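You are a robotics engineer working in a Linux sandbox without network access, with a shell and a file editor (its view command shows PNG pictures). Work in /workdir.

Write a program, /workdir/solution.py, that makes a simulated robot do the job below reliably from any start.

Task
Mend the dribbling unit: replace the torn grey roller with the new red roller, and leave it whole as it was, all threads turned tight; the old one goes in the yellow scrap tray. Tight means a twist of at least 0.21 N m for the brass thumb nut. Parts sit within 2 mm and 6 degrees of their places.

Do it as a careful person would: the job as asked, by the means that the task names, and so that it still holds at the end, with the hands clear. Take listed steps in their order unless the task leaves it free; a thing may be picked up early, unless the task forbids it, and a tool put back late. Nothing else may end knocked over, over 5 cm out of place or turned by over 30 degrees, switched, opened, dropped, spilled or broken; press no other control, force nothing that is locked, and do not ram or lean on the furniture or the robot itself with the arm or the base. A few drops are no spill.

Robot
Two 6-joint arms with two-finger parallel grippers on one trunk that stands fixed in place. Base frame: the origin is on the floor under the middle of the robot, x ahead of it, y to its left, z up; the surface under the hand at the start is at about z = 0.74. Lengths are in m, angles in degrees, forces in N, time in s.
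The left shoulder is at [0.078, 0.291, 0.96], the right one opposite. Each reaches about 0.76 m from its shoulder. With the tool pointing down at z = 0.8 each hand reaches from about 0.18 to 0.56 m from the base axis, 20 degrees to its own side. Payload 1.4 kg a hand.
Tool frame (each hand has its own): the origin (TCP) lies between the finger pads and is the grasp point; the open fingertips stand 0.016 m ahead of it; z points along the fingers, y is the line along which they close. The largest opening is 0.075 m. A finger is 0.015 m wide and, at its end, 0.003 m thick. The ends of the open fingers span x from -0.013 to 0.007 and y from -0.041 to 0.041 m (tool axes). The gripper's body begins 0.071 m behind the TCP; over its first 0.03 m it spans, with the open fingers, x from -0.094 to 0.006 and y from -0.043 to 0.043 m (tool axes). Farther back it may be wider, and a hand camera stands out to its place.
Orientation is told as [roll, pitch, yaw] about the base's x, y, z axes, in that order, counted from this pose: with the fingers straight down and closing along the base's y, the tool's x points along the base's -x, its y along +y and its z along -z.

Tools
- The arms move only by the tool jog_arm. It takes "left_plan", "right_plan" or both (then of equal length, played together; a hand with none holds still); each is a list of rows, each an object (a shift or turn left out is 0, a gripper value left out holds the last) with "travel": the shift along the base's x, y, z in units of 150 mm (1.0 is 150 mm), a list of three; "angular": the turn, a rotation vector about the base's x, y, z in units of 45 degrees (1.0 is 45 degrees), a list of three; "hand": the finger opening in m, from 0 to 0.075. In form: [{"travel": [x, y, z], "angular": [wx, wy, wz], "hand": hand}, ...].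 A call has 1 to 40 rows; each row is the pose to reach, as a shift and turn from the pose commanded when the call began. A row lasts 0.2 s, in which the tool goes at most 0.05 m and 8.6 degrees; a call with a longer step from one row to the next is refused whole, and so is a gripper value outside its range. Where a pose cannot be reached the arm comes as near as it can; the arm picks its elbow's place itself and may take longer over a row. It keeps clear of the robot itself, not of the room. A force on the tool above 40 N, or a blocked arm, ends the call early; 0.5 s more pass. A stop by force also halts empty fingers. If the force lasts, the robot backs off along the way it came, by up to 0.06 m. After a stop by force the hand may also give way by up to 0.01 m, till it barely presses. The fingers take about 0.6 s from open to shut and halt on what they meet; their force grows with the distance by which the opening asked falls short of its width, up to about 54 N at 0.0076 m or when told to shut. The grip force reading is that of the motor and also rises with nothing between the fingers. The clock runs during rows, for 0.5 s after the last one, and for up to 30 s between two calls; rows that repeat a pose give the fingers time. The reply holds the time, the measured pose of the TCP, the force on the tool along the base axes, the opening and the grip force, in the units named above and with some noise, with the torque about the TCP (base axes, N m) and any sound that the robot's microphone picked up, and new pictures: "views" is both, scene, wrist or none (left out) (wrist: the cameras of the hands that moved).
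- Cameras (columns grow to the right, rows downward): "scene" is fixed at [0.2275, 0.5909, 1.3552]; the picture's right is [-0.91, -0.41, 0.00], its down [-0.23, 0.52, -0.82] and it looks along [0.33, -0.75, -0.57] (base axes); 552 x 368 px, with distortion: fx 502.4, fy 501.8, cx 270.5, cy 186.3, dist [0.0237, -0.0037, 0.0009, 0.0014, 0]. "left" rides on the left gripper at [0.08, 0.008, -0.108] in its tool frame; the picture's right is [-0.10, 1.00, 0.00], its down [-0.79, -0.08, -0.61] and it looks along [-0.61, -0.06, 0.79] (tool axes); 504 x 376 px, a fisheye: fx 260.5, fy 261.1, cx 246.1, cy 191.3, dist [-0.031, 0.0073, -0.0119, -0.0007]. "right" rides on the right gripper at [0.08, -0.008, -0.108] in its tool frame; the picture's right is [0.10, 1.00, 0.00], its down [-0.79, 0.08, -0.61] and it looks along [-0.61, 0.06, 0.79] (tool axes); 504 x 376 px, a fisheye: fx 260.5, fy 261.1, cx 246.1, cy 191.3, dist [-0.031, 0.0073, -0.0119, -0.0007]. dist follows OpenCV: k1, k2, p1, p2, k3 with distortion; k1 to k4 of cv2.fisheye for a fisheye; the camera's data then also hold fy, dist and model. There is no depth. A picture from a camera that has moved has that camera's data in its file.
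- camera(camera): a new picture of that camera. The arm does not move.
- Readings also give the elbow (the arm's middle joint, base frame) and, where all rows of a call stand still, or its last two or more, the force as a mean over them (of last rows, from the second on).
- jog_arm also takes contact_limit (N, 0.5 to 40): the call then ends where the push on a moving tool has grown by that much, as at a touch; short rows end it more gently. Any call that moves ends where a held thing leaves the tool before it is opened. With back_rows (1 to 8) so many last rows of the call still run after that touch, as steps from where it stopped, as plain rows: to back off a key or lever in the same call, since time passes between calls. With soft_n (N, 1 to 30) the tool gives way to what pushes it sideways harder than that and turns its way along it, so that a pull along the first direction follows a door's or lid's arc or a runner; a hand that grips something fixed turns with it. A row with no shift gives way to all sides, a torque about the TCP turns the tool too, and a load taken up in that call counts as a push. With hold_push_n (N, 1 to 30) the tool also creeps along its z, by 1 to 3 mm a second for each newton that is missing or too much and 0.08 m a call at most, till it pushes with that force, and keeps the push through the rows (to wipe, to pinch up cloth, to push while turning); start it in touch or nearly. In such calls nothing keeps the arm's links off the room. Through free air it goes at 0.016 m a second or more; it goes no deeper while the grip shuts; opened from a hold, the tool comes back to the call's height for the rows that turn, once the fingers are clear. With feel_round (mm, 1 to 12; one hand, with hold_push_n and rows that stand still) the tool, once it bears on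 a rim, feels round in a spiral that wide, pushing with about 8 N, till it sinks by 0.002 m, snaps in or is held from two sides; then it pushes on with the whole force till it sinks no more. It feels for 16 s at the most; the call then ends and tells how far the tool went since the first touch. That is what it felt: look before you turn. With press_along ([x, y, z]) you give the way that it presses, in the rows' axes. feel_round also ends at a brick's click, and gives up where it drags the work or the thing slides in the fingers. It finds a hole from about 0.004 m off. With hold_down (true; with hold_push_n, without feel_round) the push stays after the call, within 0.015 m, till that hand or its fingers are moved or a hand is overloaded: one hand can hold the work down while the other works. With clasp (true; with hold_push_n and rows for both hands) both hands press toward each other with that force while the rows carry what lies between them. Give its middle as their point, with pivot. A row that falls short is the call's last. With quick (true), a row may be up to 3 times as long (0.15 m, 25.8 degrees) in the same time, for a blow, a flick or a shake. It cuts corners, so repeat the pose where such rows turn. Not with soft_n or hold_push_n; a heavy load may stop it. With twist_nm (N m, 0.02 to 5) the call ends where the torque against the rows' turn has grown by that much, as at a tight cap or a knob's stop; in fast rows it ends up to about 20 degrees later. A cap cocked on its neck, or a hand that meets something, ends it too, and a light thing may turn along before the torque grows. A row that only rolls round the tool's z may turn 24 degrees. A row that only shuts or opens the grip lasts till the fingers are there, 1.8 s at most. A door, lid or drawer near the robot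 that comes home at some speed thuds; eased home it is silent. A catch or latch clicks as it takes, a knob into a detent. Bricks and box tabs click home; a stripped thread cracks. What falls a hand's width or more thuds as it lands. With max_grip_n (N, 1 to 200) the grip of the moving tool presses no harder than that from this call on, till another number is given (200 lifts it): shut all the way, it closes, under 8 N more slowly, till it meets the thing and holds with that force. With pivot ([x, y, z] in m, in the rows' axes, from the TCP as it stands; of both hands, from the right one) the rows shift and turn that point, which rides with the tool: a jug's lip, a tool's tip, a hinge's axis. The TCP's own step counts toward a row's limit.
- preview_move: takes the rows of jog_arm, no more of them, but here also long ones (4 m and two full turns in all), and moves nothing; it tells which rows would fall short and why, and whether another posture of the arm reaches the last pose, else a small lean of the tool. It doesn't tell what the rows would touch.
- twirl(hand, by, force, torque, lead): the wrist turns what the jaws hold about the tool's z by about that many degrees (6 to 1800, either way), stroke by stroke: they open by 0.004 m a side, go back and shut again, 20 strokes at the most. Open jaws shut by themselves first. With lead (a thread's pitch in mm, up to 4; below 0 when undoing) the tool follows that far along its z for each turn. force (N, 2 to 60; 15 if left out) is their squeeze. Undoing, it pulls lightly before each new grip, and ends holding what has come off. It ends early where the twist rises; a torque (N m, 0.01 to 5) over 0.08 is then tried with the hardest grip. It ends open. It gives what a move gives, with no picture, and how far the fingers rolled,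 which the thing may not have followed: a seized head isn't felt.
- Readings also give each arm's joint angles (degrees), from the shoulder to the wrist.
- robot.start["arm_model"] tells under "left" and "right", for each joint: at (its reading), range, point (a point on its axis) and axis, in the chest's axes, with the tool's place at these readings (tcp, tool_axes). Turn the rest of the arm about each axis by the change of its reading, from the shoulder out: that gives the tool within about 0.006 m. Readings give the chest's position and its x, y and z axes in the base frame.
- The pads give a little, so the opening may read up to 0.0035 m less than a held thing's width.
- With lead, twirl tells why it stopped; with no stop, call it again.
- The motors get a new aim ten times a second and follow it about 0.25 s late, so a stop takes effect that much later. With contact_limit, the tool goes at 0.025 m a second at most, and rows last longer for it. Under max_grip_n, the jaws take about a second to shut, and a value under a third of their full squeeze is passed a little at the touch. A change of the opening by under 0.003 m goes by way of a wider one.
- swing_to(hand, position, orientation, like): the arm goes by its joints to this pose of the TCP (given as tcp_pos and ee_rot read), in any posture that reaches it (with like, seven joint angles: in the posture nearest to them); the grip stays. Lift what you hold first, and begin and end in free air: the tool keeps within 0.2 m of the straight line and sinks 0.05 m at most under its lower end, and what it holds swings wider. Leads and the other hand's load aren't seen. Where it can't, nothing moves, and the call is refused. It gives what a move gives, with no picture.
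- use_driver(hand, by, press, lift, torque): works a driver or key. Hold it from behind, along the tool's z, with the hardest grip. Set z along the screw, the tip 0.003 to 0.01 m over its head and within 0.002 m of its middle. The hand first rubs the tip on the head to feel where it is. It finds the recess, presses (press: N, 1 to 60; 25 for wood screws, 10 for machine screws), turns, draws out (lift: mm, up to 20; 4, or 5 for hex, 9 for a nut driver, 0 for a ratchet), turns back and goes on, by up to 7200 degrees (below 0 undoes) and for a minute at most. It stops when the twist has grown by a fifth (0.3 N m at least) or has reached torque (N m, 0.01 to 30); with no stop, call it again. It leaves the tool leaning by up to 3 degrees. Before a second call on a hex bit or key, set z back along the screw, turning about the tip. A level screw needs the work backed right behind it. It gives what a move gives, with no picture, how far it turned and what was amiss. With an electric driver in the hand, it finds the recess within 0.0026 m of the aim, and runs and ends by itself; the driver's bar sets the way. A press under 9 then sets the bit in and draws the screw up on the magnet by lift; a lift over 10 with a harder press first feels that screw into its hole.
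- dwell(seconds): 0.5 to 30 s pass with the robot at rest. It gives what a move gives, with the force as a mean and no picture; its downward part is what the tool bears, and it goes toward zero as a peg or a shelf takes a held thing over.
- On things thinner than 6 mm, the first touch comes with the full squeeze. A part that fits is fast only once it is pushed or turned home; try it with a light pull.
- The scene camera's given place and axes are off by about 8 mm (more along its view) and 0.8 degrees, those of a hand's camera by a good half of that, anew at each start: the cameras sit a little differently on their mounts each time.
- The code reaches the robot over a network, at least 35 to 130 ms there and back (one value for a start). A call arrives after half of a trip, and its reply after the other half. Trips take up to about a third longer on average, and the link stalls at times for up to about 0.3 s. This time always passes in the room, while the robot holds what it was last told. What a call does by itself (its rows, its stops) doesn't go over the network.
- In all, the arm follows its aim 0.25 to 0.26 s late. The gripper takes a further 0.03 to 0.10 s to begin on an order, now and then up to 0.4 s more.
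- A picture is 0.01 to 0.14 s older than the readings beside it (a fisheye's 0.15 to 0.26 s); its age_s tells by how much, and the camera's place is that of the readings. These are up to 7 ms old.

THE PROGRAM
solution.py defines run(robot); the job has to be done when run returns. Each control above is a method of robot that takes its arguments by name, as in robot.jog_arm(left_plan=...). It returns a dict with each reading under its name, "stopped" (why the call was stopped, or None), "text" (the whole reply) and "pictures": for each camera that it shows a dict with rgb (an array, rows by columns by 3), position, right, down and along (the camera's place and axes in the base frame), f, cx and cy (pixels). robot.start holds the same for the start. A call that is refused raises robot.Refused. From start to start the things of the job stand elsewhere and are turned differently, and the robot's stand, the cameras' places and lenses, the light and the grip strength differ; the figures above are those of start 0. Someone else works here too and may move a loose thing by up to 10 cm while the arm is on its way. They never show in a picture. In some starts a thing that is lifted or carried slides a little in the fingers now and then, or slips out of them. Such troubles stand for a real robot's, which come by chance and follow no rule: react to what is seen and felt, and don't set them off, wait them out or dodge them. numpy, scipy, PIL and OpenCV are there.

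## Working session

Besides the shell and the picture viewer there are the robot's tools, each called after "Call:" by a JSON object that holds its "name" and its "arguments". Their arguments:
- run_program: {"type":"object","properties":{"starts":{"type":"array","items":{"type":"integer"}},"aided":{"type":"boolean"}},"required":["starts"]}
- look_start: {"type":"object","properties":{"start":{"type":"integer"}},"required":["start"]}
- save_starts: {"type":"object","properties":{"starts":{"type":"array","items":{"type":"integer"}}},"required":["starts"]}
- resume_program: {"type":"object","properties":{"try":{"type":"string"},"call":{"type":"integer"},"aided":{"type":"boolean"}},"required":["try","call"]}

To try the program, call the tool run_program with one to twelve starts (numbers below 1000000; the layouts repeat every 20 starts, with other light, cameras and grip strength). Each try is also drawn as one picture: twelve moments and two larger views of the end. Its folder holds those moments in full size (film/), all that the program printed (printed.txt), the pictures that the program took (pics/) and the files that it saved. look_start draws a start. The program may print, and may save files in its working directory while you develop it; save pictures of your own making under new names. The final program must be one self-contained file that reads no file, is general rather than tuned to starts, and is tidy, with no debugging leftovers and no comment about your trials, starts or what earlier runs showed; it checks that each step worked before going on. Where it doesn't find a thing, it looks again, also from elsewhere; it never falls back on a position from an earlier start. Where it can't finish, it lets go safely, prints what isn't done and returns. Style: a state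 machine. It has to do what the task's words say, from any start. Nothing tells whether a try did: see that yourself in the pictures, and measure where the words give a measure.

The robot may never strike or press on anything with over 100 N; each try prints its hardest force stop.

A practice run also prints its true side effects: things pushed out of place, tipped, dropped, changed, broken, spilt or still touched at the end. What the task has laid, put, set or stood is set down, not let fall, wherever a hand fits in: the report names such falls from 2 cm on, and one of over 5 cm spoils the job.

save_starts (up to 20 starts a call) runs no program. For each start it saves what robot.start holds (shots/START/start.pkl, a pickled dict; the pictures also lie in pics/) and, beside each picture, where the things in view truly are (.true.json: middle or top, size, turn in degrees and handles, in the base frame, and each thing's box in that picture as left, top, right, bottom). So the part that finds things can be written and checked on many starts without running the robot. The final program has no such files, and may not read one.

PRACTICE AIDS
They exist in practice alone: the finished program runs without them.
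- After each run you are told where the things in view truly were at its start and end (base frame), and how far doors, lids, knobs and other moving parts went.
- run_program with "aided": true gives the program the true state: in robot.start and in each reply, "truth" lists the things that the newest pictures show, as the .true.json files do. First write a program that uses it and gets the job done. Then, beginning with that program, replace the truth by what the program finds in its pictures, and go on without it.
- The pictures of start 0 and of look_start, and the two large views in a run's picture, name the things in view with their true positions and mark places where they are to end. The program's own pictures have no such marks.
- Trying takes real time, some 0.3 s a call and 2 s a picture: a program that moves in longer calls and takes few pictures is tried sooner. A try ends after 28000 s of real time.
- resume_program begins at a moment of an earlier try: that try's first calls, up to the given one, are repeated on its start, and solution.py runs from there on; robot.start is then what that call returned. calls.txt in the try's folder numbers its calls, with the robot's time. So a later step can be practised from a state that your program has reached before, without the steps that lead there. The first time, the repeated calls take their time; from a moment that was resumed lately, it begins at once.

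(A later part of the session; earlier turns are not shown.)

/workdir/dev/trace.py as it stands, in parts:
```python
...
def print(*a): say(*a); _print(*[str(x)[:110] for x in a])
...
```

View /workdir/runs/046_start822/film.png

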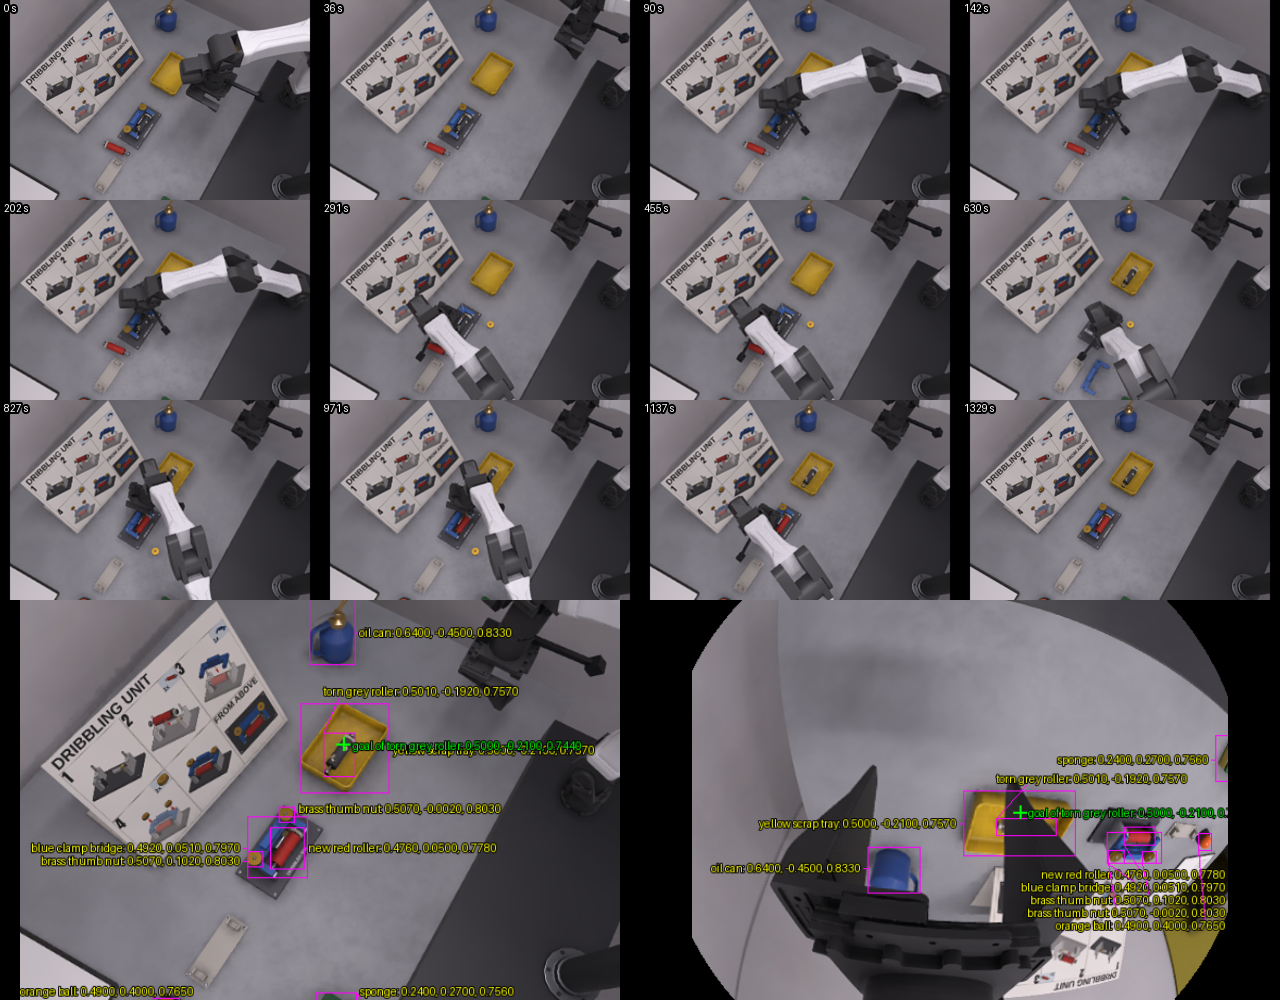

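View /workdir/runs/046_start715/film.png

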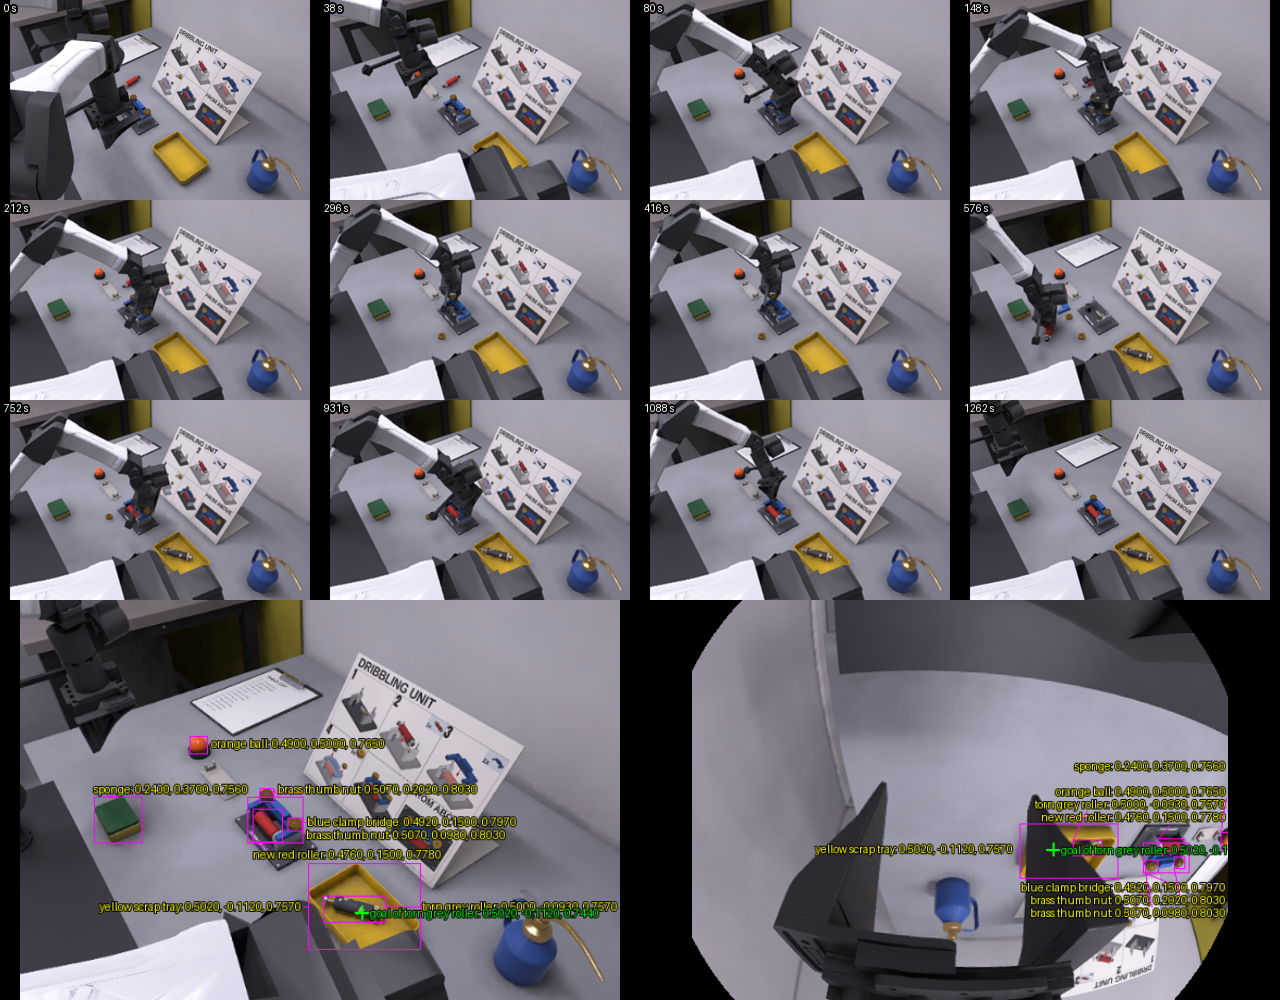

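```bash
cd /workdir && for r in $(ls runs | cut -c1-3 | sort -u); do n=$(ls -d runs/${r}_* | wc -l); d=$(ls -d runs/${r}_* | head -1); ok=$(grep -l "The new roller is in" runs/${r}_*/printed.txt 2>/dev/null | wc -l); echo "$r n=$n done=$ok first=$(basename $d) calls=$(wc -l < $d/calls.txt) hook=$(grep -c '^def main\|^RESUME' $d/solution.py) truth=$(grep -c "truth" $d/solution.py) lines=$(wc -l < $d/solution.py) :: $(tail -1 $d/printed.txt | cut -c1-70)"; done; ls runs/046_start822/pics | wc -l; ls runs/046_start822/pics | grep png | tr '\n' ' ' | cut -c1-2500
```

```text
003 n=1 done=0 first=003_start2 calls=26 hook=0 truth=1 lines=73 :: left to [0.491 0.05  0.857] err mm [-4.5  1.8  0.9] deg [-0.1 -0.  -0.
004 n=2 done=0 first=004_start2 calls=78 hook=0 truth=0 lines=81 :: chest axes: [[1.0, -0.0001, 0.0], [0.0001, 1.0, 0.0], [0.0, 0.0, 1.0]]
005 n=1 done=0 first=005_start2 calls=59 hook=0 truth=0 lines=93 :: c [ -0.0   0.5  -0.6   0.1   0.1   0.1] [  1.0   0.4   1.1   0.1   0.3
006 n=3 done=0 first=006_start2 calls=238 hook=0 truth=4 lines=659 :: 546.9651193618774
007 n=1 done=0 first=007_start2 calls=43 hook=0 truth=8 lines=659 :: back t72 lag [  3.97   0.67   2.18] F [ -5.50   1.20   0.00] T [  0.00
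008 n=1 done=0 first=008_start2 calls=49 hook=0 truth=7 lines=682 :: CKPT off1 49 {'dwell': 5, 'camera': 5, 'jog_arm': 28}
009 n=1 done=0 first=009_start2 calls=84 hook=0 truth=8 lines=678 :: CKPT off2 84 {'jog_arm': 192, 'dwell': 2, 'camera': 2}
010 n=1 done=0 first=010_start2 calls=122 hook=0 truth=8 lines=690 :: CKPT nutsoff 122 {'jog_arm': 106, 'dwell': 9, 'camera': 7}
011 n=1 done=0 first=011_start2 calls=13 hook=0 truth=6 lines=676 ::    row 19 -115 2 [  3.69  61.13  52.62  82.11  55.00 -116.34]
012 n=2 done=0 first=012_start2 calls=92 hook=0 truth=12 lines=732 :: <run_path>.Trouble: stopped
013 n=2 done=0 first=013_start2 calls=77 hook=0 truth=7 lines=697 :: 1.40 0.21 0.65 [ -9.30  -2.79  14.69  64.30  35.81  37.42] [ -0.09   3
014 n=2 done=0 first=014_start2 calls=82 hook=0 truth=12 lines=774 :: <run_path>.Trouble: stopped
015 n=1 done=0 first=015_start7 calls=240 hook=0 truth=9 lines=785 :: <run_path>.Trouble: the left hand cannot reach [  0.53   0.12   0.97]
016 n=1 done=0 first=016_start7 calls=322 hook=0 truth=7 lines=760 :: 0.0 [  0.02   0.49  -0.18   0.42   0.38   0.41] [  3.90  -1.50  -1.40]
017 n=1 done=0 first=017_start7 calls=292 hook=0 truth=8 lines=784 :: [(array([557.00, 152.00, 809.00]), -71.0, 0), (array([429.00,  80.00, 
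018 n=1 done=0 first=018_start7 calls=353 hook=0 truth=10 lines=782 :: CKPT nearly54 353 {'jog_arm': 143, 'swing_to': 1, 'dwell': 1, 'camera'
019 n=1 done=0 first=019_start7 calls=397 hook=0 truth=9 lines=776 :: step yaw -27.5 goal -37.0 nut 2214 0.803 lag [  0.78  -1.73   0.33  -1
020 n=10 done=0 first=020_start0 calls=36 hook=0 truth=2 lines=729 :: 14.567522710201978
021 n=10 done=0 first=021_start10 calls=36 hook=0 truth=2 lines=729 :: 14.61478453880808
022 n=2 done=0 first=022_start2 calls=311 hook=0 truth=10 lines=1572 ::  311|   give_up =========> DONE 0s
023 n=2 done=2 first=023_start4 calls=640 hook=0 truth=11 lines=1866 :: The new roller is in, both thumb nuts are tight and the torn roller li
024 n=1 done=0 first=024_start4 calls=440 hook=2 truth=14 lines=1920 ::  440| ######## FAILED too many steps [507 102 803] y-90 t0 [455  22 75
025 n=1 done=0 first=025_start4 calls=149 hook=2 truth=11 lines=1894 ::  149| the right hand cannot reach [0.4 -0.1 0.9]
026 n=1 done=0 first=026_start4 calls=48 hook=0 truth=0 lines=1867 :: left -25 -0.1 60 [20, 18, 16, 15, 13, 11, 8, 6, 4, 1, -90, -90, -90, -
027 n=2 done=2 first=027_start5 calls=692 hook=0 truth=12 lines=1988 :: The new roller is in, both thumb nuts are tight and the torn roller li
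028 n=4 done=0 first=028_start10 calls= hook=0 truth=12 lines=1998 ::  382|   creep r (513 -51 847.4 y3 t29) lag [-2.4 0.6 -3.2] o51.0 F[-3.
029 n=6 done=4 first=029_start1 calls=584 hook=0 truth=12 lines=2000 ::  584| maxrss MB 228 cpu 150.615392817
030 n=1 done=0 first=030_start11 calls=500 hook=0 truth=0 lines=1899 :: (0.76, 15, 0.3, 0, "left hand would fall short: row 14, 15, 16, 17, 18
031 n=1 done=0 first=031_start3 calls=805 hook=2 truth=13 lines=2006 ::  805| maxrss MB 147 cpu 11.585873905
032 n=3 done=0 first=032_start4 calls=582 hook=1 truth=12 lines=2017 :: <run_path>.Stopped: left hand out of reach, approached as far as the a
033 n=4 done=0 first=033_start12 calls=55 hook=1 truth=12 lines=2021 :: KeyError: 'tw'
034 n=3 done=0 first=034_start11 calls=46 hook=1 truth=12 lines=2022 ::   46| @ twirl {'by': -120, 'lead': -1, 'force': 50} -23.0 ['fingers ro
035 n=3 done=0 first=035_start11 calls=122 hook=1 truth=12 lines=2002 ::  122| maxrss MB 219 cpu 85.547831406
036 n=10 done=10 first=036_start100 calls=581 hook=0 truth=11 lines=1996 :: The new roller is in, both thumb nuts are tight and the torn roller li
037 n=10 done=10 first=037_start201 calls=600 hook=0 truth=11 lines=1998 :: The new roller is in, both thumb nuts are tight and the torn roller li
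038 n=12 done=12 first=038_start300 calls=669 hook=0 truth=11 lines=1998 :: The new roller is in, both thumb nuts are tight and the torn roller li
039 n=12 done=11 first=039_start400 calls=601 hook=0 truth=11 lines=1999 :: The new roller is in, both thumb nuts are tight and the torn roller li
040 n=1 done=1 first=040_start419 calls=619 hook=1 truth=11 lines=2017 :: The new roller is in, both thumb nuts are tight and the torn roller li
041 n=4 done=0 first=041_start101 calls=477 hook=1 truth=14 lines=2062 :: 
042 n=12 done=12 first=042_start500 calls=609 hook=0 truth=11 lines=2021 :: The new roller is in, both thumb nuts are tight and the torn roller li
043 n=12 done=11 first=043_start512 calls=557 hook=0 truth=11 lines=2026 :: The new roller is in, both thumb nuts are tight and the torn roller li
044 n=4 done=0 first=044_start101 calls=266 hook=1 truth=14 lines=2064 :: 
045 n=12 done=12 first=045_start700 calls=568 hook=0 truth=11 lines=2037 :: The new roller is in, both thumb nuts are tight and the torn roller li
046 n=12 done=12 first=046_start712 calls=543 hook=0 truth=0 lines=1950 :: The new roller is in, both thumb nuts are tight and the torn roller li
196
000_left.png 000_right.png 000_scene.png 006_left.png 011_right.png 016_left.png 020_left.png 024_left.png 029_right.png 033_right.png 037_right.png 041_right.png 044_right.png 048_right.png 051_right.png 132_right.png 136_right.png 139_right.png 145_right.png 150_left.png 153_left.png 156_left.png 160_left.png 232_left.png 235_left.png 238_left.png 245_left.png 248_left.png 251_left.png 256_left.png 260_left.png 263_left.png 269_left.png 273_right.png 277_right.png 282_right.png 285_right.png 288_right.png 294_right.png 299_left.png 302_left.png 307_left.png 310_left.png 313_left.png 316_left.png 321_left.png 325_left.png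 329_left.png 338_left.png 341_left.png 347_left.png 350_left.png 353_left.png 358_left.png 362_left.png 365_left.png 368_left.png 372_left.png 376_left.png 384_left.png 387_left.png 391_left.png 397_left.png 400_left.png 403_left.png 408_left.png 412_left.png 415_left.png 418_left.png 422_left.png 426_left.png 434_left.png 437_left.png 440_left.png 444_left.png 447_left.png 581_left.png 585_left.png 588_left.png 591_left.png 594_left.png 597_left.png 603_left.png 606_left.png 609_left.png 612_left.png 616_left.png 620_left.png 624_left.png 630_left.png 633_left.png 636_left.png 639_left.png 642_left.png 714_left.png 717_left.png 721_right.png 724_right.png bash: runs/028_start10/calls.txt: No such file or directory
```

```bash
cd /workdir && tail -3 runs/026_start4/printed.txt | cut -c1-160; awk '{print $4}' runs/026_start4/calls.txt runs/030_start11/calls.txt | sort | uniq -c; python3 - <<'EOF'
import cv2,numpy as np
names='299_left 338_left 362_left 372_left 376_left 384_left 387_left 391_left 397_left 400_left 403_left 408_left 412_left 415_left 418_left 422_left'.split()
ims=[]
for n in names:
    im=cv2.resize(cv2.imread(f'/workdir/runs/046_start822/pics/{n}.png'),None,fx=0.7,fy=0.7,interpolation=cv2.INTER_AREA)
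    cv2.putText(im,n,(5,18),0,0.6,(0,255,0),2); ims.append(im)
cv2.imwrite('/workdir/v/a.png',np.vstack([np.hstack(ims[i:i+4]) for i in range(0,16,4)]))
EOF
```

```text
left -25 -0.1 -60 [-90, -90, -90, -90, -90, -90, -90, -90, -90, -90, -90, -90, -90, -90] 'left hand would fall short: row 1, 2, 3, 4, 5, 6, 7, 8, 9, 10, 11, 12,
left -25 -0.1 0 [-90, -90, -90, -90, -90, -90, -90, -90, -90, 5, 9, 13, 16, 19] 'left hand would fall short: row 1, 2, 3, 4, 5, 6, 7, 8, 9, 10, 11, 12, 13, 14 (
left -25 -0.1 60 [20, 18, 16, 15, 13, 11, 8, 6, 4, 1, -90, -90, -90, -90] 'left hand would fall short: row 3, 4, 5, 6, 7, 8, 9, 10, 11, 12, 13, 14 (row 3: the a
    548 preview_move
```

View /workdir/v/a.png

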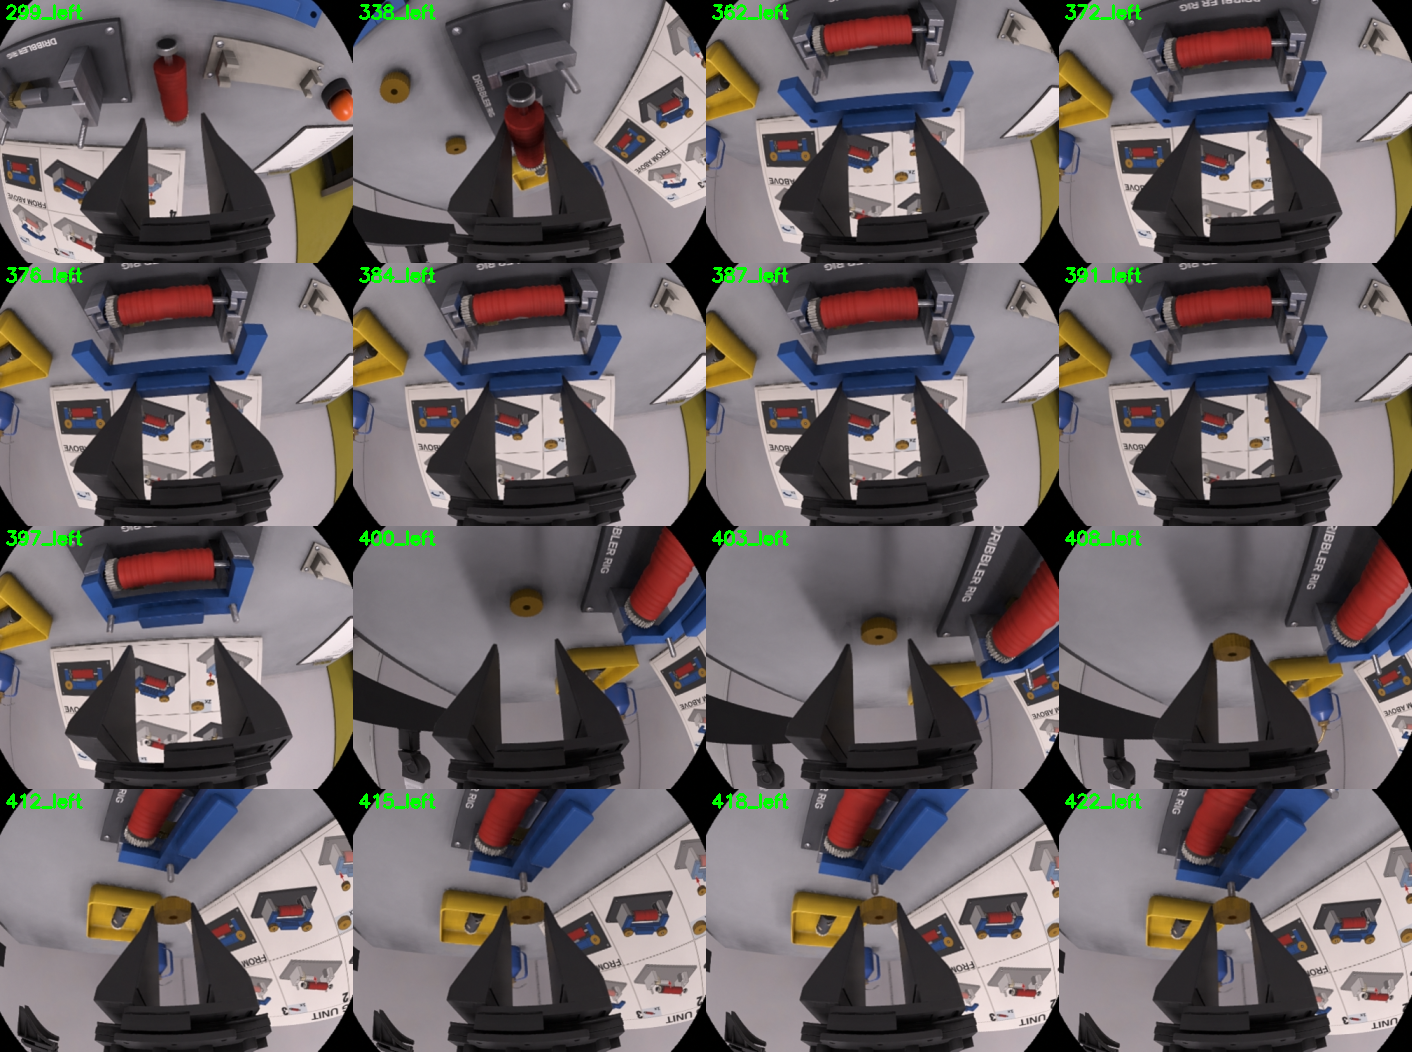

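```bash
cd /workdir && python3 - <<'EOF'
import cv2,numpy as np
names='581_left 585_left 588_left 591_left 594_left 597_left 603_left 606_left'.split()
ims=[]
for n in names:
    im=cv2.resize(cv2.imread(f'/workdir/runs/046_start822/pics/{n}.png'),None,fx=0.7,fy=0.7,interpolation=cv2.INTER_AREA)
    cv2.putText(im,n,(5,18),0,0.6,(0,255,0),2); ims.append(im)
cv2.imwrite('/workdir/v/a.png',np.vstack([np.hstack(ims[i:i+4]) for i in range(0,8,4)]))
EOF
sed -n '579,598p' runs/046_start822/calls.txt | tr '\n' ';'; python3 -c "
import importlib.util as u
s=u.spec_from_file_location('s','/workdir/solution.py'); m=u.module_from_spec(s); s.loader.exec_module(m); print('\nimports fine', m.run)"
```

```text
579 1119.8 s camera;580 1121.4 s jog_arm;581 1122.5 s dwell;582 1122.6 s camera;583 1125.2 s jog_arm;584 1126.3 s dwell;585 1126.4 s camera;586 1129.1 s jog_arm;587 1130.2 s dwell;588 1130.3 s camera;589 1133.0 s jog_arm;590 1134.2 s jog_arm;591 1137.2 s jog_arm;592 1142.1 s jog_arm;593 1143.3 s jog_arm;594 1146.3 s jog_arm;595 1150.3 s jog_arm;596 1151.5 s jog_arm;597 1154.5 s jog_arm;598 1158.6 s jog_arm;
imports fine <function run at 0x7fcf7938a160>
```

View /workdir/v/a.png

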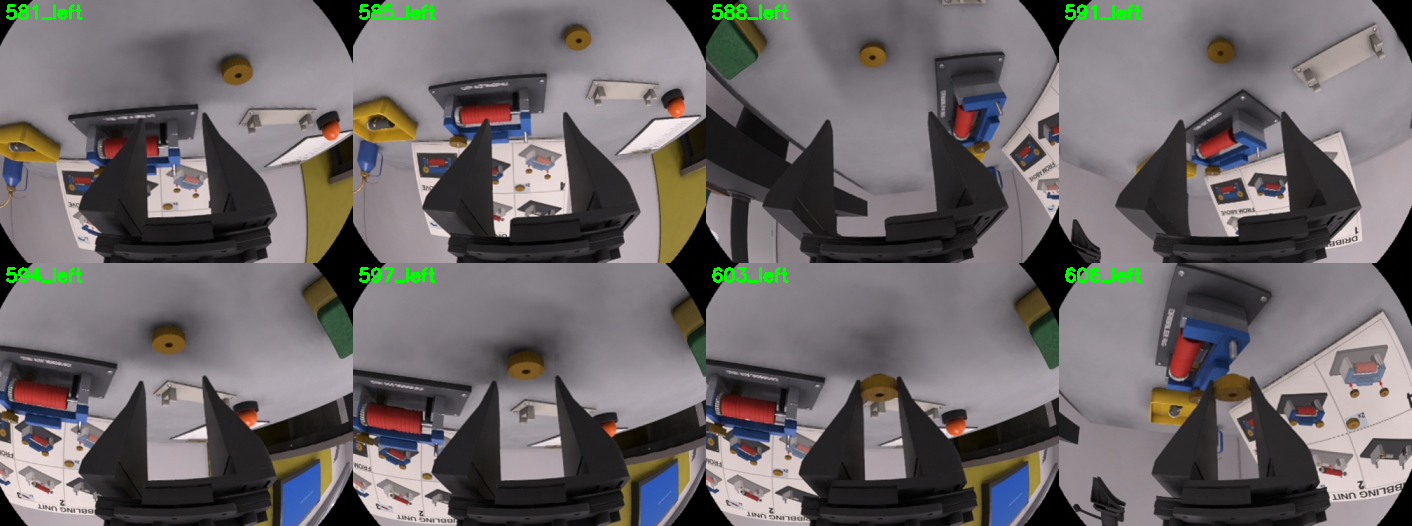

